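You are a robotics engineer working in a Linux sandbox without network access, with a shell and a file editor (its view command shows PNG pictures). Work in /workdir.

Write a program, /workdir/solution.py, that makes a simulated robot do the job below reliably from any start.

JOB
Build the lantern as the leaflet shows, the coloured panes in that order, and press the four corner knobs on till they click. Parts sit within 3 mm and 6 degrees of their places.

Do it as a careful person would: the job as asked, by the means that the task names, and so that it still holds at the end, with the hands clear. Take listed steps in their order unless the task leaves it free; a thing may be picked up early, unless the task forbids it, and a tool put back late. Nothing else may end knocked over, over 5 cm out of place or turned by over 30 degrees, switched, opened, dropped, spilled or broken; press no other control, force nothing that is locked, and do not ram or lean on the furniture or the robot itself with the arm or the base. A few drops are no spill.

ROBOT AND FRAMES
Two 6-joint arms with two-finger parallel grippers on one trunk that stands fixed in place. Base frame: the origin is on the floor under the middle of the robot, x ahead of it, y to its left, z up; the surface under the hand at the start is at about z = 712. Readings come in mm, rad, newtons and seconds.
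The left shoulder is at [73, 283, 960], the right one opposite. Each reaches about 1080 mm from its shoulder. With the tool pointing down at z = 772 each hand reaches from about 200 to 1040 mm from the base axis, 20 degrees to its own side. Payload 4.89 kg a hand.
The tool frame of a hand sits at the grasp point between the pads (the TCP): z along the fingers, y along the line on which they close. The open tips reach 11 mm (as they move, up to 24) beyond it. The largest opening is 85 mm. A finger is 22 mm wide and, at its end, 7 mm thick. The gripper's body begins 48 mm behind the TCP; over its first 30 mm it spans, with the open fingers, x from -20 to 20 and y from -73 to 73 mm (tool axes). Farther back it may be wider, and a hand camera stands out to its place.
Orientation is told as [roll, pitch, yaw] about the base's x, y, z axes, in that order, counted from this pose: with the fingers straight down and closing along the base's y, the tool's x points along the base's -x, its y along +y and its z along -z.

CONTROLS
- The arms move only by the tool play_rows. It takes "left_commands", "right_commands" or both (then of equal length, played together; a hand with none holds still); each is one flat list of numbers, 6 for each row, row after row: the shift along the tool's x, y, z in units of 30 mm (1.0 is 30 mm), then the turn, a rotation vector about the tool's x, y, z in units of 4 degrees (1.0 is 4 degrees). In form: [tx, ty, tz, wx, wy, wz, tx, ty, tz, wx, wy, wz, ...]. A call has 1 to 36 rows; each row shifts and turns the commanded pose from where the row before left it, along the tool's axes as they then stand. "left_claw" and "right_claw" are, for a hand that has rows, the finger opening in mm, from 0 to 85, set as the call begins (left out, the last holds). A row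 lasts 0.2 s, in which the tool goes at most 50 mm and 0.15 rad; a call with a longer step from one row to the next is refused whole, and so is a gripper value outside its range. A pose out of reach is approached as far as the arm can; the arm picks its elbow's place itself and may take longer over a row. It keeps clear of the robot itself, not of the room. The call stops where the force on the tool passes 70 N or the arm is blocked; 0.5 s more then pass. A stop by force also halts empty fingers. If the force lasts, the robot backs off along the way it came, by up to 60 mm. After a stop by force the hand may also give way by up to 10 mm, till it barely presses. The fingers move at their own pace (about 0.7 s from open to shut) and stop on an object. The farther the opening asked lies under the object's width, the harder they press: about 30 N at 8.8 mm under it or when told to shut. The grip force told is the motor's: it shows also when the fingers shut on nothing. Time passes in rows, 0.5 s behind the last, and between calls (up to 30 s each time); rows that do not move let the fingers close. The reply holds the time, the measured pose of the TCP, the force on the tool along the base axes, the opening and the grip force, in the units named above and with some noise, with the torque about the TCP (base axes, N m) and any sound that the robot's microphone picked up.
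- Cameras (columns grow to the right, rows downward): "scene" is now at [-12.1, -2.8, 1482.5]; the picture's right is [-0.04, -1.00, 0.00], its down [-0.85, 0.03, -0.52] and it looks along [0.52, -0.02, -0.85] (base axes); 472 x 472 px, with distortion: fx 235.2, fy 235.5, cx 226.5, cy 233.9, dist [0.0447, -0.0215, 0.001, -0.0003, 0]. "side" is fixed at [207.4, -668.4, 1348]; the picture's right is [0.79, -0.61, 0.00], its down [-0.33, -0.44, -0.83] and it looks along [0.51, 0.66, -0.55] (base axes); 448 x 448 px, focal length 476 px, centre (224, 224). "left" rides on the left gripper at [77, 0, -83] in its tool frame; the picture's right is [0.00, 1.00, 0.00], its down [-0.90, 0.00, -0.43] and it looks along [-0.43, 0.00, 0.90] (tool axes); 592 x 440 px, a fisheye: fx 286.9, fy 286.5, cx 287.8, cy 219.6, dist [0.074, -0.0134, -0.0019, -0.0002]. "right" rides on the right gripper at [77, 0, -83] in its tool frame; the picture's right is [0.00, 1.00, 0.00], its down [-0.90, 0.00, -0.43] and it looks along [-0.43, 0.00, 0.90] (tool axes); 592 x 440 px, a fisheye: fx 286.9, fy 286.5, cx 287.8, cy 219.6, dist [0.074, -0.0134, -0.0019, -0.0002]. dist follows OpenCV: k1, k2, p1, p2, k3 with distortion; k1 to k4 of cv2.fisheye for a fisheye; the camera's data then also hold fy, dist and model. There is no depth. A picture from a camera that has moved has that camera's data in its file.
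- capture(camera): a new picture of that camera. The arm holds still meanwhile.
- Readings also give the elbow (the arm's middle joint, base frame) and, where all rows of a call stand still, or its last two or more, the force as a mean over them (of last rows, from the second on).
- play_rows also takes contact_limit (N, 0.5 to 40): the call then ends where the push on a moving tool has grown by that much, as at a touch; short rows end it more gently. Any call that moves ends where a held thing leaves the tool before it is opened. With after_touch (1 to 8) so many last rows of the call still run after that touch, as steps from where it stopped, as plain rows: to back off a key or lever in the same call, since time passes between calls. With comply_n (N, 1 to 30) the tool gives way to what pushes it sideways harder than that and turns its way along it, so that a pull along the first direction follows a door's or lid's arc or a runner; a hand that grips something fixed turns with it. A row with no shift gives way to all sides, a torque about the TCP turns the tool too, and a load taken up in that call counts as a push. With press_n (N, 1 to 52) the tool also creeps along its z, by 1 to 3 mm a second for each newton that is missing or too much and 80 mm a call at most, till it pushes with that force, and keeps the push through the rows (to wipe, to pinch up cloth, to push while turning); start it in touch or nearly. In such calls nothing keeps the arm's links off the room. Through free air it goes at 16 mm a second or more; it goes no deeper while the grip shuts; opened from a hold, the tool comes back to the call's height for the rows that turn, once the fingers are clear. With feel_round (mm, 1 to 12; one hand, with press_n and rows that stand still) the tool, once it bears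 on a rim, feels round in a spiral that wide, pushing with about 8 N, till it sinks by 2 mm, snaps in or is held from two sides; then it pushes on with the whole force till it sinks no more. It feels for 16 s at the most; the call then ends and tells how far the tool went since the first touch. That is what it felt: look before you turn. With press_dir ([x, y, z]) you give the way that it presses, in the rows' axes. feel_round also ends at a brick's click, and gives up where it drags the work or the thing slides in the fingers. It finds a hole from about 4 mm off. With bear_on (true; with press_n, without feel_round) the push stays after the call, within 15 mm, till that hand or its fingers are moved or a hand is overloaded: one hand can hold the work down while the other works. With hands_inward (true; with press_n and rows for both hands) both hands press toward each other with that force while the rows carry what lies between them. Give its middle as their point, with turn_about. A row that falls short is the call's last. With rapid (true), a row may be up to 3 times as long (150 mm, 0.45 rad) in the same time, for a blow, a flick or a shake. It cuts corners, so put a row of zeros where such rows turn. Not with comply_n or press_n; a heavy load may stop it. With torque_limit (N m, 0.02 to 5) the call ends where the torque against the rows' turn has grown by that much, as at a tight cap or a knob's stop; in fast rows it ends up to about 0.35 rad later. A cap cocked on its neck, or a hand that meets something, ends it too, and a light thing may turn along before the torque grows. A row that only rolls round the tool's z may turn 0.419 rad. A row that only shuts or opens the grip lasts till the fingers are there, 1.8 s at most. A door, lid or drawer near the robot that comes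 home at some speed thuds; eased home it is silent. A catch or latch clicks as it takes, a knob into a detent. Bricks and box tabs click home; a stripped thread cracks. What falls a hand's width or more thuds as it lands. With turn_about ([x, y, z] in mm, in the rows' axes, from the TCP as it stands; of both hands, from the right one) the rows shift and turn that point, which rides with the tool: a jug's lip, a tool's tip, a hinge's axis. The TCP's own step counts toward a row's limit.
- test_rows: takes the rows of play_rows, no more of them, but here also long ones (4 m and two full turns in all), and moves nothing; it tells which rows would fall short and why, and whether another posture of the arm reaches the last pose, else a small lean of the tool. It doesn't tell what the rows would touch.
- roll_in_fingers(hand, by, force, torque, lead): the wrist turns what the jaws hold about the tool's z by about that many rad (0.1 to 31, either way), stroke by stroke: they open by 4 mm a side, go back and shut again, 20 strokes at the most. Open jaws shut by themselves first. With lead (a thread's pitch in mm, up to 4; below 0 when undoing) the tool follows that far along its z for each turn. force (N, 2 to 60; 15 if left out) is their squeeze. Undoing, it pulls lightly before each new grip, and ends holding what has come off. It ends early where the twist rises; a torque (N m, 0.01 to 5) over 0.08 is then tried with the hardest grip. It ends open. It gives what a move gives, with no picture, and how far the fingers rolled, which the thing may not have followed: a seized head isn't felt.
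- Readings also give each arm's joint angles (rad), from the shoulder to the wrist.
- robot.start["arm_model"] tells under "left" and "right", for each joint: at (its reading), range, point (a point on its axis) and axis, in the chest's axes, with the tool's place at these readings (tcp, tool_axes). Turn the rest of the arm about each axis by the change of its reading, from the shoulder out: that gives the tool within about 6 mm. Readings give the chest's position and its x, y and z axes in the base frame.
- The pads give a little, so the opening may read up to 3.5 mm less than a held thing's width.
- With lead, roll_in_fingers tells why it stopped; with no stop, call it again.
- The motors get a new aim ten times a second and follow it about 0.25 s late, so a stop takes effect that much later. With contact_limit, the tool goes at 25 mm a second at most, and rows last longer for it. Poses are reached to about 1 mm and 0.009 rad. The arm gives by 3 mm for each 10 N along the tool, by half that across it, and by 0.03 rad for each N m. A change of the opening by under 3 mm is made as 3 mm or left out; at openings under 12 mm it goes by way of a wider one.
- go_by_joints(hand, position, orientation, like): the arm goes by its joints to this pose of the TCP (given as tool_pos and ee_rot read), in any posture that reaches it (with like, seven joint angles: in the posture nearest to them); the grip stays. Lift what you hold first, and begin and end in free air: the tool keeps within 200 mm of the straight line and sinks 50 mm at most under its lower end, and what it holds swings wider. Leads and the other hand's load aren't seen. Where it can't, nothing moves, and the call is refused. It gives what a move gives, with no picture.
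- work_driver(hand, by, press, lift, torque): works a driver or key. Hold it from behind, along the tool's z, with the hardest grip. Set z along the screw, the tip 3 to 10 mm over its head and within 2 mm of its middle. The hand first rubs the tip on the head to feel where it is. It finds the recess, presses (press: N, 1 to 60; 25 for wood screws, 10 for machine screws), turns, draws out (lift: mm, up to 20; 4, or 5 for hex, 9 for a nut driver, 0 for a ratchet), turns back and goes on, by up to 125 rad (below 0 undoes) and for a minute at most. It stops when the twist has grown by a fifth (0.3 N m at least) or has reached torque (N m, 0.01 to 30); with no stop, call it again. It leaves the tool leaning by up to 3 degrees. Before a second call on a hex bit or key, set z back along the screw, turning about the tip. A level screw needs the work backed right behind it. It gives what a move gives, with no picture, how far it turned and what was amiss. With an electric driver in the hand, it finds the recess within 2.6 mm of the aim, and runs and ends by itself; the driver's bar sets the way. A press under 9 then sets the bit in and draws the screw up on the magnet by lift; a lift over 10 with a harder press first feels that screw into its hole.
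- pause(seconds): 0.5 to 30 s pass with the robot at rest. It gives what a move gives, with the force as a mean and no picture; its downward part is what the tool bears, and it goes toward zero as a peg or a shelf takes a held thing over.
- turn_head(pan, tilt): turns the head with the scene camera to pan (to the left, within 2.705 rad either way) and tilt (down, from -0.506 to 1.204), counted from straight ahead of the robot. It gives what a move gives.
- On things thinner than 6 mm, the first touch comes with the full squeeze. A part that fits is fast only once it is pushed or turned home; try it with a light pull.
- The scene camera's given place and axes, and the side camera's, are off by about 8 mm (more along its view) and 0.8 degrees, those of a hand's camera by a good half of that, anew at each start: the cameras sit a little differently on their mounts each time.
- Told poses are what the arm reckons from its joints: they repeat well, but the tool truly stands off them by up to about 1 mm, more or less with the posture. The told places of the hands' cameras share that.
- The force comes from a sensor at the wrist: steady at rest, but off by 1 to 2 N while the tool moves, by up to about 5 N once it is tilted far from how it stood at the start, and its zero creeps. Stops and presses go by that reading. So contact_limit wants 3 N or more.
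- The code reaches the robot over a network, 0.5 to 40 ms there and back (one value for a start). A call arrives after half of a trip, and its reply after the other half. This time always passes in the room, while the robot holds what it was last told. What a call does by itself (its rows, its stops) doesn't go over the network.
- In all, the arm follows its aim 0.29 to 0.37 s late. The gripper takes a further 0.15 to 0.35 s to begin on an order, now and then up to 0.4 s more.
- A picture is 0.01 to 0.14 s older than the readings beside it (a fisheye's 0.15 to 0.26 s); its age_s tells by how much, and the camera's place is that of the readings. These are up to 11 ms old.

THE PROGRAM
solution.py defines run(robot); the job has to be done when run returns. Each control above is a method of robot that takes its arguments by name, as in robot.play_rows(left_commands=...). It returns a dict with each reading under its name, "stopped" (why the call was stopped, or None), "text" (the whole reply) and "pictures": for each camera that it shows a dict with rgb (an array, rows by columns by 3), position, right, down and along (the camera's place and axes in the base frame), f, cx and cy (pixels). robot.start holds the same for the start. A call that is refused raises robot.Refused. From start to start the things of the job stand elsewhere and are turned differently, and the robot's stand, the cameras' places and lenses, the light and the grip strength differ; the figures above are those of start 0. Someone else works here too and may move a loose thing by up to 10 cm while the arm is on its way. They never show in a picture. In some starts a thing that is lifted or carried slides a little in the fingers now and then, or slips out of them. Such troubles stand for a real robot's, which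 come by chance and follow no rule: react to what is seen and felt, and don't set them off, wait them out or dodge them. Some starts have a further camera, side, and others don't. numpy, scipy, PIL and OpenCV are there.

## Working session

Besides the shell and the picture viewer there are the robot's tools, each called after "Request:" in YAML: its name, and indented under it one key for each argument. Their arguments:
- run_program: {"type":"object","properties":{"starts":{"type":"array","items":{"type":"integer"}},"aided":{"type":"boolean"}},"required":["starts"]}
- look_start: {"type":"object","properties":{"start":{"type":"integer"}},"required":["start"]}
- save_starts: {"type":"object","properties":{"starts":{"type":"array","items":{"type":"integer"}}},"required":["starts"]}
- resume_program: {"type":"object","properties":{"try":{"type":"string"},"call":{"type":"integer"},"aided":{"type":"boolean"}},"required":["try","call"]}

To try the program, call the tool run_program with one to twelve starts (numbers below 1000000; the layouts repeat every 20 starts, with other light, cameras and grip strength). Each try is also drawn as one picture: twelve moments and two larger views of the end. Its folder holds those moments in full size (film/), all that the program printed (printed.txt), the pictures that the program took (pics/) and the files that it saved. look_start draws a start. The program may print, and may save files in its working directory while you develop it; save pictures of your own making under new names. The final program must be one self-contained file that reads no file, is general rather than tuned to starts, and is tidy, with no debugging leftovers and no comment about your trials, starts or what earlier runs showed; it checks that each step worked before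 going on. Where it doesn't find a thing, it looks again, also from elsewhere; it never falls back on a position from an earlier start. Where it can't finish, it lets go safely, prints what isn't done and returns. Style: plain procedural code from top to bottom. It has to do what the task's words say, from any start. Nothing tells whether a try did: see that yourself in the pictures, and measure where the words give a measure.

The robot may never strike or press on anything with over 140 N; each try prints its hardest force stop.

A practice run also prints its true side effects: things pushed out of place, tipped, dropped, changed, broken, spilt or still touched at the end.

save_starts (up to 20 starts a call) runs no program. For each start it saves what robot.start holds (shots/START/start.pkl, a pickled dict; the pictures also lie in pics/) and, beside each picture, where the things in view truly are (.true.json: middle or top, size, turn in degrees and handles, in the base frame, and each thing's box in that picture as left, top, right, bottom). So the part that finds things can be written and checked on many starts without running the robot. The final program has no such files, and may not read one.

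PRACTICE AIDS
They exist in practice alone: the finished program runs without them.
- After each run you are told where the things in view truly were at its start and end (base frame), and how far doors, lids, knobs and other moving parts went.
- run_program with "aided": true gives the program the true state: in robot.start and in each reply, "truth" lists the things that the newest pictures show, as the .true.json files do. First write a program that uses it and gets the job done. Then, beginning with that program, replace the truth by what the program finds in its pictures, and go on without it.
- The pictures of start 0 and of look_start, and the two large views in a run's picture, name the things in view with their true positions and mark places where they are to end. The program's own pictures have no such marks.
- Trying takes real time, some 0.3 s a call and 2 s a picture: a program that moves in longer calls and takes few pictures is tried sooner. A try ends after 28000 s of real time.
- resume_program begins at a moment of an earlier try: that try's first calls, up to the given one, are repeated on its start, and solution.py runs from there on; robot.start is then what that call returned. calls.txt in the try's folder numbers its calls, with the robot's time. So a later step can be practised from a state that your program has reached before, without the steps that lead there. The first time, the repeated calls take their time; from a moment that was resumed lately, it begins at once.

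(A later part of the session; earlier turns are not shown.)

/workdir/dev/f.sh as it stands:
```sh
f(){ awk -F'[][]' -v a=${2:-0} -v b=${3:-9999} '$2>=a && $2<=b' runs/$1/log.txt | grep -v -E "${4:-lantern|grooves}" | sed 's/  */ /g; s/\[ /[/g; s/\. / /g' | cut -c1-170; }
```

```bash
cd /workdir; python3 dev/sum.py 022 | cut -c1-900; . dev/f.sh; f 022_start40 125 260 "lantern|grooves|stray|tilt|found|seated" | head -50
```

```text
40: poL1 poL1 poL1 poL1 SLIP@145 t20 again@153 relay@153 t0 again@181 relay@181 t0 again@206 relay@206 t0 again@234 relay@234 t0 again@244 relay@244 t0 again@258 t0 again@271 relay@271 t0 again@299 relay@299 t0 again@315 relay@315 t0 again@343 t0 again@353 t0 again@367 relay@367 SLIP@378 t0 again@386 relay@386 t90 again@413 relay@413 t90 again@425 relay@425 t90 again@448 t134 again@475 t0 again@499 relay@499 t0 again@532 relay@532 t0 again@564 UNFINISHED@564 a light would not go into its place
41: poL2 poL1 poL1 poL1 liR1 t2 again@177 blR1 grR1 yeR1 reR1 frR1 knL1 * knL2 * knL1 * knR1 * roR1 DONE 455 t 730.0 cpu 68
42: poR1 poL2 poL1 poL2 liR1 blR1 grR2 yeR1 reR1 slid[1,0,8,0,1,0] frR1 knL1 * knR1 * knR1 * knR1 * roR1 DONE 444 t 743.0 cpu 58
43: poR2 poR1 poR1 poL1(c0.41) liR1 blR1 grR1 yeR1 reR1 slid[3,0,20,0,4,0] frR1 knL8 slid[1,0,-2,0,0,0] * knR1 slid[1,0,-2,0,0,0] * knR1 * knR1 * roR1 DONE 474 t 749.5 cpu 52
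44: poL3 poL1 SLIP@104 t90 again@114 t0 again@140 relay@140 SLIP@153 t74 again@167 t0 again@193 relay@193 t90 again@228 t1 again@253 poL1 poL1(c0.38) poL1 liR1 slid[0,0,6,-1,0,0] blR1 slid[0,0,6,0,0,0] SLIP@372 t2 again@381 grR1 yeL1 slid[-3,0,0,0,0,0] t2 again@443 reR1 frL1 t0 again@511 t0 again@515 t0 again@523 t0 again@527 t0 again@535 t0 again@543 t0 again@551 t0 again@559 t0 again@565 again@658 knL1 * knL1(h0.37) * knL1 * UNFINISHED@816 no knob is to be seen
45: poR2 poR1 poR1 poL1(c0.43) liR1 slid[-2,0,1,0,0,0] blR1 slid[-3,0,1,0,0,0] grR1 yeR3 reR1 slid[0,0,4,0,0,0] frR3s5(h0.32) slid[-3,0,2,0,3,0] knR1 * knL1 * knR1 * knL1 * roR1 slid[1,0,0,0,-4,3] DONE 461 t 740.3 cpu 57
46: poL1 slid[-1,0,4,0,2,0] poL2 poR2 poL1 liR1 blR1 grR1 slid[0,0,3,0,0,0] yeL1 reR1 slid[1,0,10,0,0,0] frL1 knL1 * knR1 * knL1 * knR1 * roR1 DONE 448 t 710.4 cpu 59
47: poL1 poL1 poR1 poL1 liL1 blR1 grR2 yeR3 reR1 frR1 knL1 * knR1 * knL1 * knR1 * roR1 DONE 441 t 700.9 cpu 55
48: poR1 slid[1,0,4,0,1,0] SLIP@73 t90 again@89 t90 again@125 relay@125 t90 again@152 t90 again@182 t90 again@217 relay@217 t90 again@247 t0 again@272 poR1 poL1(h0.38)(c0.41) poL2 liR1 t2 again@396 blR1 grR1 yeR2 reR1 frR1 knL1 slid[0,0,2,0,0,0] * knL1 * knR1 * knR1 * roR1 DONE 678 t 1286.0 cpu 227
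49: poL1 poL1 poL1 poL1 liL1 blR1 grR1 yeR1 reR1 slid[0,0,23,0,-1,0] frR1 knL1(h0.36) * knR1 * t0 again@367 knR1 * knR1 * roR1 DONE 451 t 725.3 cpu 63
[128] half [0.58 0.15 -1.27]
[129] probe [1 -1] True [0.38 0.05 -4.67] [0.3 0.7 -0.6] [-0.03 -0.01 -0.08]
[134] check post 0.6 [-0.29 0.16 0.4 0.31 0.13 0.07]
[134] MARK posts t 210.1 cpu 25
[134] take light right 3.6 [517.1 -17.5 747.2 -1 -14.2 1.1] -> [705 -50.6 758.6 0.2 0 -0.1]
[138] loose light [0.98, 0.9] [525.6 -17.5 717.8 -0.6 -20.8 2.6] 20.76
[141] loose light [0.92, 0.84] [525.5 -17.4 718 -1.4 -20.5 4.9] 20.53
[145] !! stopped in row 5 (right hand): the held thing left the tool; the commanded pose is now the measured one {}
[145] gripped 41.2 1.4 [-0.95 0.92 0.18] 0.13 -0.07
[153] TRUE light [519.0, -17.0, 735.0] -167.0 20 EST [526.84 -19.97 727.05]
[153] AGAIN light
[153] relay light [531.6 -49.8 743.8 -90 89.3 -90 ]
[153] take light left 5.4 [523.6 -18.5 745.3 -0.6 25 -21.5] -> [536.4 -49.7 756.9 -0.7 -9.1 0.1]
[157] loose light [0.76, 0.71] [512.2 -14 738.4 -177.1 58.2 161.8] 121.79
[160] loose light [0.63, 0.58] [512.2 -14.1 738.2 -175.5 57.7 164 ] 122.22
[164] gripped 38.9 9.3 [0.69 -0.67 2.45] 0.85 -0.45
[169] held light 0.65 [0.43, 0.65] [-3.43 -0.36 6.84 -0.39 -0.26 -0.02]
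[171] down [0.11 0.17 -7.2 ] [0.4 0.6 0.1] 90.12
[181] TRUE light [559.0, -48.0, 736.0] -149.0 0 EST [561.32 -45.97 727.01]
[181] AGAIN light
[181] relay light [531.6 -49.8 743.8 90 89.6 90 ]
[181] take light right 3.1 [557.3 -48.6 746.4 0.3 15 32.1] -> [531.8 -49.9 752.9 0.5 -34 -0.3]
[183] loose light [0.7, 0.55] [549.7 -54 744.1 178.5 46.4 -148.5] 133.55
[186] loose light [0.56, 0.53] [550.2 -53.9 743.7 178.7 44.5 -147.3] 135.44
[190] gripped 37.6 4.9 [0.27 -0.16 -0.1 ] 0.22 0.06
[195] held light 0.2 [0.26, 0.33] [0.22 0 0.06 0 0 0 ]
[197] down [-0.24 0.25 -2.79] [-1 1.7 0.4] 90.05
[206] TRUE light [566.0, -49.0, 736.0] 176.0 0 EST [568.15 -46.97 726.63]
[206] AGAIN light
[206] relay light [531.6 -49.8 743.8 -90 88.4 -90 ]
[206] take light right 3.4 [563.9 -48.5 746.2 -1 15 23.1] -> [531.4 -49.6 752.5 -1.9 -36.4 1.1]
[208] loose light [0.73, 0.56] [555.7 -52.3 740.7 -178.6 53.4 -161.3] 126.64
[208] take light right 3.4 [563.8 -49.6 748.1 -0.9 15 17.4] -> [534 -49.5 754.8 -1.7 -21.6 0.6]
[210] loose light [0.71, 0.59] [553.4 -52.7 742.2 167.3 68.1 -175.8] 111.36
[210] take light right 4.3 [563 -50.8 751.8 4.9 14.9 17.2] -> [537.1 -49.5 756.4 -1.6 -6.4 0.2]
[212] loose light [0.74, 0.64] [553.3 -52.5 742 175.4 68.3 -167.4] 111.59
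[215] loose light [0.58, 0.52] [553.3 -52.6 741.6 171.4 68.8 -172 ] 110.94
[218] gripped 37.9 8.1 [0.93 -0.25 0 ] 0.26 0.01
[223] held light 0.6 [0.46, 0.6] [-4.26 -0.23 7.8 -0.03 0.42 0 ]
[225] down [1.45 0.47 -9.4 ] [0.1 0.2 0.2] 89.92
[234] TRUE light [548.0, -50.0, 736.0] 161.0 0 EST [541.47 -52.73 731.07]
[234] AGAIN light
[234] relay light [549.6 -67.8 743.8 90 89 180 ]
[234] take light left 8.3 [540.4 -52.9 751 -0.7 -35 19.8] -> [549.8 -65.4 756.3 -1 19.4 -90.3]
[237] loose light [0.15, 0.12] [549.8 -49.1 747.3 179.2 37.1 21.2] 142.85
[244] TRUE light [548.0, -50.0, 736.0] 161.0 0 EST [551.93 -52.81 726.03]
[244] AGAIN light
[244] relay light [531.6 -49.8 743.8 -90 87.9 -90 ]
[244] take light left 3.1 [547.3 -50.8 744.9 -1.4 10 -18.5] -> [532.1 -49.5 752.5 -2.7 -38.5 1.7]
[247] loose light [0.74, 0.56] [541.4 -47.7 748 -178.4 34.8 161.4] 145.15
```

```bash
cd /workdir; wc -l src/*.py; ls dev; ls runs | tail -15
```

```text
  108 src/10_head.py
  216 src/20_shapes.py
  232 src/30_camera.py
   91 src/40_motion.py
  367 src/50_find.py
  190 src/55_plan.py
  165 src/60_survey.py
  438 src/70_handle.py
  105 src/80_steps.py
 1912 total
build.sh
col1.py
col2.py
corr0_left.npy
corr0_right.npy
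devlib.py
droptest.py
ed.py
exp1.py
exp2.py
exp20.py
exp3.py
exp4.py
exp5.py
exp6.py
exp7.py
exp8.py
explib.py
f.sh
hook.py
inject.py
mont.py
mounts.pkl
mounts2.pkl
o1.py
o10.py
o11.py
o12.py
o13.py
o14.py
o15.py
o16.py
o17.py
o18.py
o19.py
o2.py
o3.py
o4.py
o5.py
o6.py
o7.py
o8.py
o9.py
off.py
probes.py
resume.sh
sum.py
t1.py
t2.py
t3.py
t4.py
t5.py
vis.py
021_start28
021_start29
021_start34
021_start35
021_start37
022_start40
022_start41
022_start42
022_start43
022_start44
022_start45
022_start46
022_start47
022_start48
022_start49
```

```bash
cd /workdir; cat src/10_head.py src/20_shapes.py src/30_camera.py
```

```text
"""Builds the lantern kit in the leaflet's order: posts, tea light, panes, top frame, knobs, roof.

Parts are found by colour in the hand cameras' pictures and measured by fitting their edges.
Each one is taken, measured again in the fingers together with its seat, eased in by touch and
checked. Lengths are in mm, angles in degrees, and poses are 4 x 4 matrices in the base frame.
"""
import itertools
from collections import Counter, namedtuple
from functools import lru_cache
from types import SimpleNamespace

import cv2
import numpy as np
from scipy.optimize import least_squares, linear_sum_assignment
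from scipy.spatial import ConvexHull, cKDTree
from scipy.spatial.transform import Rotation

HANDS = ("left", "right")
TABLE_Z = 712.0
BOARD_Z = TABLE_Z + 6.0
TOOL_DOWN = np.diag([-1.0, 1.0, -1.0, 1.0])
ROW_UNITS = np.array([30.0] * 3 + [np.radians(4)] * 3)
WRIST_TO_TOOL, WRIST_OFFSET, WRIST_LINK = 242.0, 134.0, 100.0
WRIST_ROLL = 155.0              # usable turn of the last joint, either way
MAX_STRETCH = 795.0             # shoulder to wrist with the elbow still well bent
MOUNT_SPREAD = np.r_[4.0, 4.0, 7.0, np.radians([1.0, 1.0, 1.0])]

world = SimpleNamespace()


class Unfinished(Exception):
    """A step that cannot be completed."""


# ---------------------------------------------------------------- poses

def pose(position=(0, 0, 0), yaw=0.0, pitch=0.0, roll=0.0):
    matrix = np.eye(4)
    matrix[:3, :3] = Rotation.from_euler("xyz", [roll, pitch, yaw], degrees=True).as_matrix()
    matrix[:3, 3] = position
    return matrix


def small_move(step):
    """The pose for a shift and a rotation vector in radians."""
    matrix = np.eye(4)
    matrix[:3, :3] = Rotation.from_rotvec(step[3:]).as_matrix()
    matrix[:3, 3] = step[:3]
    return matrix


def step_between(a, b):
    """Shift and rotation vector from pose a to pose b, in the axes of a."""
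    change = inverse(a) @ b
    return np.r_[change[:3, 3], Rotation.from_matrix(change[:3, :3]).as_rotvec()]


def inverse(matrix):
    return np.linalg.inv(matrix)


def carry(matrix, points):
    return np.asarray(points, float) @ matrix[:3, :3].T + matrix[:3, 3]


def carry_each(matrices, points):
    return points @ matrices[:, :3, :3].transpose(0, 2, 1) + matrices[:, None, :3, 3]


def shifted(matrix, x=0.0, y=0.0, z=0.0):
    result = matrix.copy()
    result[:3, 3] += (x, y, z)
    return result


def at_height(matrix, z):
    return shifted(matrix, z=z - matrix[2, 3])


def unit(vectors):
    return vectors / (np.linalg.norm(vectors, axis=-1, keepdims=True) + 1e-12)


def wrap(angle, period=360.0):
    return (angle + period / 2) % period - period / 2


def yaw_of(matrix):
    return np.degrees(np.arctan2(-matrix[0, 1], matrix[1, 1]))


def tilt_of(matrix):
    return np.degrees(np.arccos(np.clip(matrix[2, 2], -1, 1)))


def apart(a, b):
    """Level distance between two poses."""
    return float(np.hypot(*(a[:2, 3] - b[:2, 3])))


def upright(matrix):
    return pose(matrix[:3, 3], yaw_of(matrix))


def turns_of(matrix, turns):
    return [matrix @ pose(yaw=turn) for turn in turns]


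# ---------------------------------------------------------------- shapes of the parts
# A shape has sharp edges, turned surfaces (whose outline depends on the view) and convex solids.

def square(half, z, x=0.0, y=0.0):
    return [(x + a * half, y + b * half, z) for a, b in ((1, 1), (-1, 1), (-1, -1), (1, -1))]


def circle(radius, z, x=0.0, y=0.0, count=24):
    turn = np.arange(count) * 2 * np.pi / count
    return [(x + radius * np.cos(t), y + radius * np.sin(t), z) for t in turn]


def loop(points):
    return list(zip(points, points[1:] + points[:1]))


def block(xs, ys, zs):
    return list(itertools.product(xs, ys, zs))


def block_edges(corners):
    return [(a, b) for a, b in itertools.combinations(corners, 2) if np.sum(np.not_equal(a, b)) == 1]


def turned_solid(profile, inset=0.0):
    return [p for radius, z in profile for p in circle(radius - inset, z, count=12)]


def solid(corners):
    corners = np.array(corners, float)
    return SimpleNamespace(corners=corners, planes=np.unique(ConvexHull(corners).equations.round(5), axis=0))


def turned_edges(profile, count=32):
    """The facet edges of a turned surface, each with the normals of the two facets that meet at it."""
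    rings = np.array([circle(max(radius, 1e-3), z, count=count) for radius, z in [(0, profile[0][1]), *profile, (0, profile[-1][1])]])
    ahead = np.roll(rings, -1, axis=1)
    normals = unit(np.cross(ahead[1:] - rings[:-1], rings[1:] - ahead[:-1]))
    edges = []
    for i, j in itertools.product(range(1, len(rings) - 1), range(count)):
        edges.append((rings[i, j], ahead[i, j], normals[i - 1, j], normals[i, j]))
        if i < len(rings) - 2:
            edges.append((rings[i, j], rings[i + 1, j], normals[i, j - 1], normals[i, j]))
    return edges


def shape(sharp, solids, turned=(), faceted=()):
    """Samples the edges. One shows where just one of its two facets faces the eye: a sharp one always."""
    anyway = np.array([0.3, 0.5, 0.8])
    edges = [(a, b, anyway, -anyway, 2.0) for a, b in np.array(sharp, float)]
    edges += [(*edge, 0.7) for profile in turned for edge in turned_edges(profile)] + list(faceted)
    samples = []
    for a, b, one, other, spacing in edges:
        length = np.linalg.norm(b - a)
        trim = 1.0 if length > 8 else 0.0
        count = max(1, round((length - 2 * trim) / spacing))
        for along in trim + (np.arange(count) + 0.5) * (length - 2 * trim) / count:
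            samples.append((a + (b - a) * along / length, (b - a) / length, one, other))
    samples = np.array(samples)
    return SimpleNamespace(points=samples[:, 0], tangents=samples[:, 1], facets=samples[:, 2:], solids=[solid(s) for s in solids])


BOARD = np.array([140.0, 380.0])    # half its size
CORNER = 47.5                   # mortises, pegs and holes lie this far from the lantern's axis in x and y
CORNERS = [(CORNER, CORNER), (-CORNER, CORNER), (-CORNER, -CORNER), (CORNER, -CORNER)]
BASE_HEIGHT = 16.0
TENON = 11.0
POST_HEIGHT = 92.0
PEG = [(4.5, 92.0), (4.5, 98.5), (2.9, 101.7), (2.9, 107.2), (2.3, 108.0)]
PANE_HEIGHT = 90.0
FRAME_HEIGHT = 9.0
PLUG = 6.0
KNOB = [(8.6, 0.0), (8.6, 6.5), (9.5, 10.5), (7.7, 16.3), (1.8, 20.0)]
LIGHT = [(19.0, 0.0), (19.0, 18.0), (17.8, 19.0)]
FLAME = [(3.2, 19.0), (4.4, 25.0), (1.0, 36.0)]
HANDLE = [(8.0, 23.0), (8.0, 40.0), (10.0, 42.0), (10.0, 44.0), (8.5, 46.0)]


def board_shape():
    """Origin in the middle of the top face."""
    return shape(loop([(x * BOARD[0], y * BOARD[1], 0) for x, y, _ in square(1, 0)]), [])


def base_shape():
    """Origin in the middle of the top face."""
    body = block((-65, 65), (-65, 65), (-BASE_HEIGHT, 0))
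    edges = loop(square(65, 0)) + loop(circle(20.5, 0))
    for x, y in CORNERS:
        edges += 2 * loop(square(5.3, 0, x, y))
    return shape(edges, [body])


def post_shape():
    """Origin on the axis at the shoulder above the tenon; the grooves face -x and -y."""
    section = [(9, 9), (-9, 9), (-9, 2.1), (-4, 2.1), (-4, -2.1), (-9, -2.1), (-9, -9),
               (-2.1, -9), (-2.1, -4), (2.1, -4), (2.1, -9), (9, -9)]
    edges = [((x, y, 0), (x, y, POST_HEIGHT)) for x, y in section if max(abs(x), abs(y)) == 9]
    edges += 2 * (loop([(x, y, POST_HEIGHT) for x, y in section]) + loop([(x, y, 0) for x, y in section]))
    tenon = block((-5, 5), (-5, 5), (-TENON, 0))
    solids = [block((-9, 9), (-9, 9), (0, POST_HEIGHT)), tenon, turned_solid(PEG[:2], 0.2), turned_solid(PEG[2:], 0.2)]
    return shape(edges + block_edges(tenon) + loop(square(5, -TENON)), solids, [PEG])


def pane_shape():
    """Origin in the middle of the lower edge; x runs along that edge."""
    body = block((-42.5, 42.5), (-1.5, 1.5), (0, PANE_HEIGHT))
    edges = block_edges(body)
    ends = [(a, b) for a, b in edges if a[1] != b[1]]
    return shape(edges + 5 * ends, [body])


def frame_shape():
    """Origin in the middle of the lower face."""
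    top = FRAME_HEIGHT
    edges = block_edges(block((-60, 60), (-60, 60), (0, top))) + loop(square(28, top)) + loop(square(28, 0))
    for x, y in CORNERS:
        edges += loop(circle(5, top, x, y))
    bars = [block((-60, 60), (28 * s, 60 * s), (0, top)) for s in (1, -1)]
    bars += [block((28 * s, 60 * s), (-60, 60), (0, top)) for s in (1, -1)]
    return shape(edges, bars)


def knob_shape():
    """Origin in the middle of the foot. The bore counts only where it is seen from well below."""
    bore = [(a, b, (a + b) * (1, 1, 0) + (0, 0, -4), (a + b) * (1, 1, 0) + (0, 0, 4), 0.4) for a, b in np.array(loop(circle(3.2, -0.1)))]
    return shape([], [turned_solid(KNOB[:2], 0.2), turned_solid(KNOB[1:], 0.2)], [KNOB], bore)


def light_shape():
    """Origin in the middle of the foot."""
    return shape([], [turned_solid(LIGHT, 0.2), turned_solid(FLAME, 0.2)], [LIGHT, FLAME, FLAME])


def roof_shape():
    """Origin in the middle under the eaves; the plug for the frame's window hangs below."""
    eaves, ridge = square(33, 2), square(9, 23)
    edges = loop(eaves) + list(zip(eaves, ridge)) + loop(ridge)
    solids = [square(33, 0) + eaves + ridge, block((-27.5, 27.5), (-27.5, 27.5), (-PLUG, 0)),
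              turned_solid(HANDLE[:2], 0.2), turned_solid(HANDLE[1:], 0.2)]
    return shape(edges, solids, [HANDLE])


def holder_shape(blocks, more_edges=()):
    """The origin is that of the part that rests in the holder."""
    return shape([edge for corners in blocks for edge in block_edges(corners)] + list(more_edges), blocks)


def pads_shape():
    """The pale side faces of the wide open finger pads, in the tool frame."""
    faces = [block((11,), (44.3 * side, 49.55 * side), (-26.3, 8.3)) for side in (1, -1)]
    edges = [edge for face in faces for edge in block_edges(face)]
    return shape(edges + 4 * [(a, b) for a, b in edges if a[2] == b[2]], [])


SHAPES = {"board": board_shape(), "base": base_shape(), "post": post_shape(), "pane": pane_shape(), "frame": frame_shape(),
          "knob": knob_shape(), "light": light_shape(), "roof": roof_shape(), "pads": pads_shape(),
          "stand": holder_shape([block((-14, 14), (-14, 14), (-12, 0))], 2 * loop(square(5.6, 0))),
          "rack": holder_shape([block((20 * x, 36 * x), (2 * y, 9 * y), (0, 18)) for x, y, _ in square(1, 0)]),
          "rails": holder_shape([block((-62, 62), (26 * y, 34 * y), (-8, -0.5)) for y in (1, -1)]),
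          "stops": holder_shape([block((48 * x, 72 * x), (48 * y, 72 * y), (-16, -4)) for x, y, _ in square(1, 0)])}
HOLDERS = {"post": "stand", "pane": "rack", "frame": "rails", "base": "stops"}


def surface_points(corners, spacing=6.0):
    corners = np.array(corners, float)
    points = []
    for a, b, c in corners[ConvexHull(corners).simplices]:
        count = int(np.ceil(max(np.linalg.norm([a - b, b - c, c - a], axis=1)) / spacing))
        points += [a + ((b - a) * i + (c - a) * j) / count for i in range(count + 1) for j in range(count + 1 - i)]
    points = np.array(points)
    return points[np.unique(np.round(points / (0.7 * spacing)), axis=0, return_index=True)[1]].tolist() + corners.tolist()


@lru_cache(maxsize=None)
def part_points(kind):
    return np.array([point for piece in SHAPES[kind].solids for point in surface_points(piece.corners)])


@lru_cache(maxsize=None)
def middle_of(kind):
    return (part_points(kind).min(axis=0) + part_points(kind).max(axis=0)) / 2


@lru_cache(maxsize=None)
def radius_of(kind):
    return np.linalg.norm(part_points(kind) - middle_of(kind), axis=1).max()


def new_part(name, place, hand=None):
    """A part lies at its pose in the base frame, or in the tool frame while a hand holds it."""
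    return SimpleNamespace(name=name, kind=name.split()[-1], pose=place, hand=hand, grasp=None, holder=None, built=False, studied=False)


def centre_of(part):
    return pose(carry(part.pose, middle_of(part.kind)))


def has_fallen(part):
    return tilt_of(part.pose) > 30 and part.kind != "frame"


def fingertip(width):
    """How far the tips reach beyond the grasp point at an opening."""
    return np.sqrt(57.15 ** 2 - (min(width, 85) / 2 - 5) ** 2) - 32.1


def gripper_solids(width):
    """Corner points of the pads, links and palm in the tool frame."""
    tip, inner = fingertip(width), width / 2
    pad = block((-11, 11), (inner, inner + 7), (tip,)) + block((-11, 11), (inner, inner + 13), (tip - 7, tip - 37))
    link = (block((-14, 14), (inner + 2.5, inner + 30), (tip - 44, tip - 54)) + block((-14, 14), (inner + 2.5, inner + 14), (tip - 36,))
            + block((-20, 20), (inner + 6, inner + 24), (tip - 48,)) + block((-20, 20), (6, 64 + width / 9), (-62, -82)))
    fingers = [np.array(piece) * (1, side, 1) for piece in (pad, link) for side in (1, -1)]
    return fingers + [np.array(block((-20, 20), (-40, 40), (-54, -90)))]


# ---------------------------------------------------------------- hand cameras

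def camera_pose(picture):
    u, _, v = np.linalg.svd(np.array([picture["right"], picture["down"], picture["along"]]).T)
    matrix = pose(picture["position"])
    matrix[:3, :3] = u @ v
    return matrix


def make_view(hand, picture):
    return SimpleNamespace(
        hand=hand, rgb=picture["rgb"], image=picture["rgb"].astype(np.float32), flow=None, hues=None, tints={},
        tool=camera_pose(picture) @ inverse(world.told_mount[hand]),
        focal=np.array([picture["f"], picture["fy"]]), centre=np.array([picture["cx"], picture["cy"]]),
        dist=picture["dist"], fingers=[solid(s) for s in gripper_solids(width_of(hand))])


def look(hand):
    return make_view(hand, world.robot.capture(camera=hand)["pictures"][hand])


def eye(view):
    return view.tool @ world.mount[view.hand]


def project(view, points):
    """Pixels of points given in the base frame."""
    local = carry(inverse(eye(view)), points)
    across = np.hypot(local[..., 0], local[..., 1]) + 1e-9
    angle = np.minimum(np.arctan2(across, local[..., 2]), 1.4)
    radius = angle * np.polyval([*view.dist[::-1], 1.0], angle * angle)
    return view.centre + view.focal * local[..., :2] * (radius / across)[..., None]


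def in_picture(view, pixels, border=6):
    size = np.array(view.rgb.shape[1::-1])
    inside = np.all((pixels > border) & (pixels < size - 1 - border), axis=-1)
    return inside & (np.linalg.norm(pixels - view.centre, axis=-1) < 1.1 * view.focal[0] - border)


def sample(image, pixels, method=cv2.INTER_LINEAR):
    """Values of an image at a two-dimensional array of pixels."""
    return cv2.remap(image, pixels.astype(np.float32), None, method, borderMode=cv2.BORDER_REPLICATE)


def hidden(points, origin, solids, place, margin):
    """Which points the solids, grown by a margin, hide from an origin."""
    back = inverse(place)
    origin = carry(back, origin)
    rays = carry(back, points) - origin
    covered = np.zeros(len(points), bool)
    for piece in solids:
        outside = piece.planes[:, :3] @ origin + piece.planes[:, 3] - margin
        rate = rays @ piece.planes[:, :3].T
        rate[np.abs(rate) < 1e-9] = 1e-9
        reach = -outside / rate
        enter = np.where(rate < 0, reach, 0).max(axis=1)
        leave = np.where(rate > 0, reach, 1).min(axis=1)
        covered |= enter < np.minimum(leave, 1)
    return covered


def place_in(view, part):
    return view.tool @ part.pose if part.hand else part.pose


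def in_sight(view, points, part=None, others=()):
    """Which points are in the picture and not behind the fingers, the part itself or other parts."""
    origin = eye(view)[:3, 3]
    seen = in_picture(view, project(view, points))
    if part is None or part.kind != "pads":
        seen &= ~hidden(points, origin, view.fingers, view.tool, 0.8)
    if part is not None:
        seen &= ~hidden(points, origin, SHAPES[part.kind].solids, place_in(view, part), -0.05)
    rays = unit(points - origin)
    for other in others:
        if other is not part and other.hand in (None, view.hand):
            place = place_in(view, other)
            towards = carry(place, middle_of(other.kind)) - origin
            if np.any(towards @ towards - (rays @ towards) ** 2 < (radius_of(other.kind) + 2) ** 2):
                margin = -0.3 if part is not None and part.built and other.built else 1.0
                seen[seen] = ~hidden(points[seen], origin, SHAPES[other.kind].solids, place, margin)
    return seen


# ---------------------------------------------------------------- fitting shapes to edges

def outline(view, part, others):
    """Visible edge points of a part in its own frame, with their normals in the picture."""
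    model, place = SHAPES[part.kind], place_in(view, part)
    origin = carry(inverse(place), eye(view)[:3, 3])
    shows = np.einsum("nfk,nk->nf", model.facets, origin - model.points).prod(axis=1) < 0
    points, tangents = model.points[shows], model.tangents[shows]
    seen = in_sight(view, carry(place, points), part, others)
    points, tangents = points[seen], tangents[seen]
    along = unit(project(view, carry(place, points + 0.1 * tangents)) - project(view, carry(place, points)))
    return points, along[:, ::-1] * (1, -1)


def nearest_edges(view, pixels, normals, span):
    """Offset along the normal to the best edge within a span of pixels, and that edge's contrast."""
    steps = np.arange(-span - 1.5, span + 1.6, 0.5)
    line = pixels[:, None] + steps[None, :, None] * normals[:, None]
    aside = normals[:, None, ::-1] * (1, -1)
    profile = sum(sample(view.image, line + k * aside, cv2.INTER_CUBIC) for k in (-1, 0, 1)) / 3
    slope = np.linalg.norm(profile[:, 4:] + profile[:, 3:-1] - profile[:, 1:-3] - profile[:, :-4], axis=2) / 3
    before, here, after = slope[:, :-2], slope[:, 1:-1], slope[:, 2:]
    offsets = steps[3:-3] + 0.25 * (before - after) / np.minimum(before - 2 * here + after, -1e-6)
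    merit = np.sqrt(here) * ((here >= before) & (here > after)) * np.exp(-(steps[3:-3] / span) ** 2)
    best = np.arange(len(pixels)), merit.argmax(axis=1)
    found = merit[best] > 0
    return np.where(found, offsets[best], 0), np.where(found, here[best], 0)


def crowded(pixels, normals):
    """Which edge points have a parallel edge so close that the two blur into one."""
    pairs = cKDTree(pixels).query_pairs(3.0, output_type="ndarray")
    a, b = pairs.T
    gap = np.abs(np.sum((pixels[a] - pixels[b]) * normals[a], axis=1))
    close = (np.abs(np.sum(normals[a] * normals[b], axis=1)) > 0.95) & (gap > 0.9) & (gap < 2.6)
    return np.isin(np.arange(len(pixels)), pairs[close])


def edge_equations(view, part, others, span):
    """The part's edge points, how their offsets in the picture change as they move, the offsets and weights."""
    points, normals = outline(view, part, others)
    spots = carry(place_in(view, part), points)
    if len(spots) == 0:
        return spots, spots, np.zeros(0), np.zeros(0)
    pixels = project(view, spots)
    offsets, contrast = nearest_edges(view, pixels, normals, span)
    pulls = np.stack([np.sum((project(view, spots + 0.01 * axis) - pixels) * normals, axis=1) / 0.01 for axis in np.eye(3)], 1)
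    weights = contrast ** 2 / (contrast ** 2 + 36) / (1 + (offsets / (0.25 * span)) ** 2) ** 2
    return spots, pulls, offsets, weights * np.where(crowded(pixels, normals), 0.15, 1.0)


def levers(frame, spots, pulls):
    local = pulls @ frame[:3, :3]
    return np.c_[local, np.cross(carry(inverse(frame), spots), local)]


def loose(parts, spread, expected=None, pivot=np.eye(4)):
    """A rigid group for fit(): its first part is expected at a pose, give or take a spread.

    The spread is in mm and degrees along the axes of the pivot, a frame that rides on that part.
    """
    expected = parts[0].pose if expected is None else expected
    return SimpleNamespace(parts=parts, expected=expected @ pivot, pivot=pivot, spread=np.r_[spread[:3], np.radians(spread[3:])])


def move_together(parts, new_pose):
    change = new_pose @ inverse(parts[0].pose)
    for part in parts:
        part.pose = change @ part.pose


def fit(views, groups, others=(), spans=(5, 4, 3, 2, 2, 2), mount_too=False):
    """Moves groups of parts, and the camera on its mount if asked, until their edges lie on the pictures'."""
    hand = views[0].hand
    spreads = [group.spread for group in groups] + [MOUNT_SPREAD] * mount_too
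    stiffness = np.concatenate(spreads) ** -2.0
    for span in spans:
        strain = [step_between(group.parts[0].pose @ group.pivot, group.expected) for group in groups]
        strain += [step_between(world.mount[hand], world.told_mount[hand])] * mount_too
        matrix, vector = np.diag(stiffness), stiffness * np.concatenate(strain)
        for view, (i, group) in itertools.product(views, enumerate(groups)):
            for part in group.parts:
                spots, pulls, offsets, weights = edge_equations(view, part, others, span)
                rows = np.zeros((len(spots), len(stiffness)))
                rows[:, 6 * i:6 * i + 6] = levers(place_in(view, group.parts[0]) @ group.pivot, spots, pulls)
                if mount_too:
                    rows[:, -6:] = -levers(eye(view), spots, pulls)
                matrix += rows.T @ (rows * weights[:, None])
                vector += rows.T @ (offsets * weights)
        steps = np.linalg.solve(matrix, vector).reshape(-1, 6)
        for group, step in zip(groups, steps):
            move_together(group.parts, group.parts[0].pose @ group.pivot @ small_move(step) @ inverse(group.pivot))
        if mount_too:
            world.mount[hand] = world.mount[hand] @ small_move(steps[-1])


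def edge_flow(view):
    """Per pixel the doubled angle of the colour gradient, as a vector that saturates with contrast."""
    if view.flow is None:
        smooth = cv2.GaussianBlur(view.image, (0, 0), 0.8)
        gx, gy = (cv2.Sobel(smooth, cv2.CV_32F, *order) / 8 for order in ((1, 0), (0, 1)))
        xx, xy, yy = (gx * gx).sum(2), (gx * gy).sum(2), (gy * gy).sum(2)
        view.flow = np.dstack([xx - yy, 2 * xy]) / (xx + yy + 36)[..., None]
    return view.flow


def edge_scores(views, part, moves, others=()):
    """How well the part's edges meet the pictures' (up to 1) after each of some moves in its own frame."""
    total, count = np.zeros(len(moves)), 0
    for view in views:
        points, normals = outline(view, part, others)
        points, normals = points[::len(points) // 250 + 1], normals[::len(points) // 250 + 1]
        if len(points):
            spots = carry_each(place_in(view, part) @ np.array(moves), points)
            doubled = np.c_[normals[:, 0] ** 2 - normals[:, 1] ** 2, 2 * normals[:, 0] * normals[:, 1]]
            total += np.sum(sample(edge_flow(view), project(view, spots)) * doubled, axis=(1, 2))
            count += len(points)
    return total / max(count, 20)


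def match(views, part, others=()):
    return edge_scores(views, part, [np.eye(4)], others)[0]


def spread_of(reach, step):
    return step * np.arange(-round(reach / step), round(reach / step) + 1)


def shifts(xs=(0,), ys=(0,), zs=(0,)):
    moves = np.tile(np.eye(4), (len(xs) * len(ys) * len(zs), 1, 1))
    moves[:, :3, 3] = block(xs, ys, zs)
    return moves


def best_pose(views, part, starts, moves, others=(), by_colour=0.0):
    """Puts the part at the start pose and move that suit the pictures best; returns the score."""
    results = []
    for start in starts:
        part.pose = start
        scores = edge_scores(views, part, moves, others)
        if by_colour:
            scores += by_colour * tint_shares(views, part, moves, others)
        results.append((scores.max(), start @ moves[scores.argmax()]))
    score, part.pose = max(results, key=lambda result: result[0])
    return score
```

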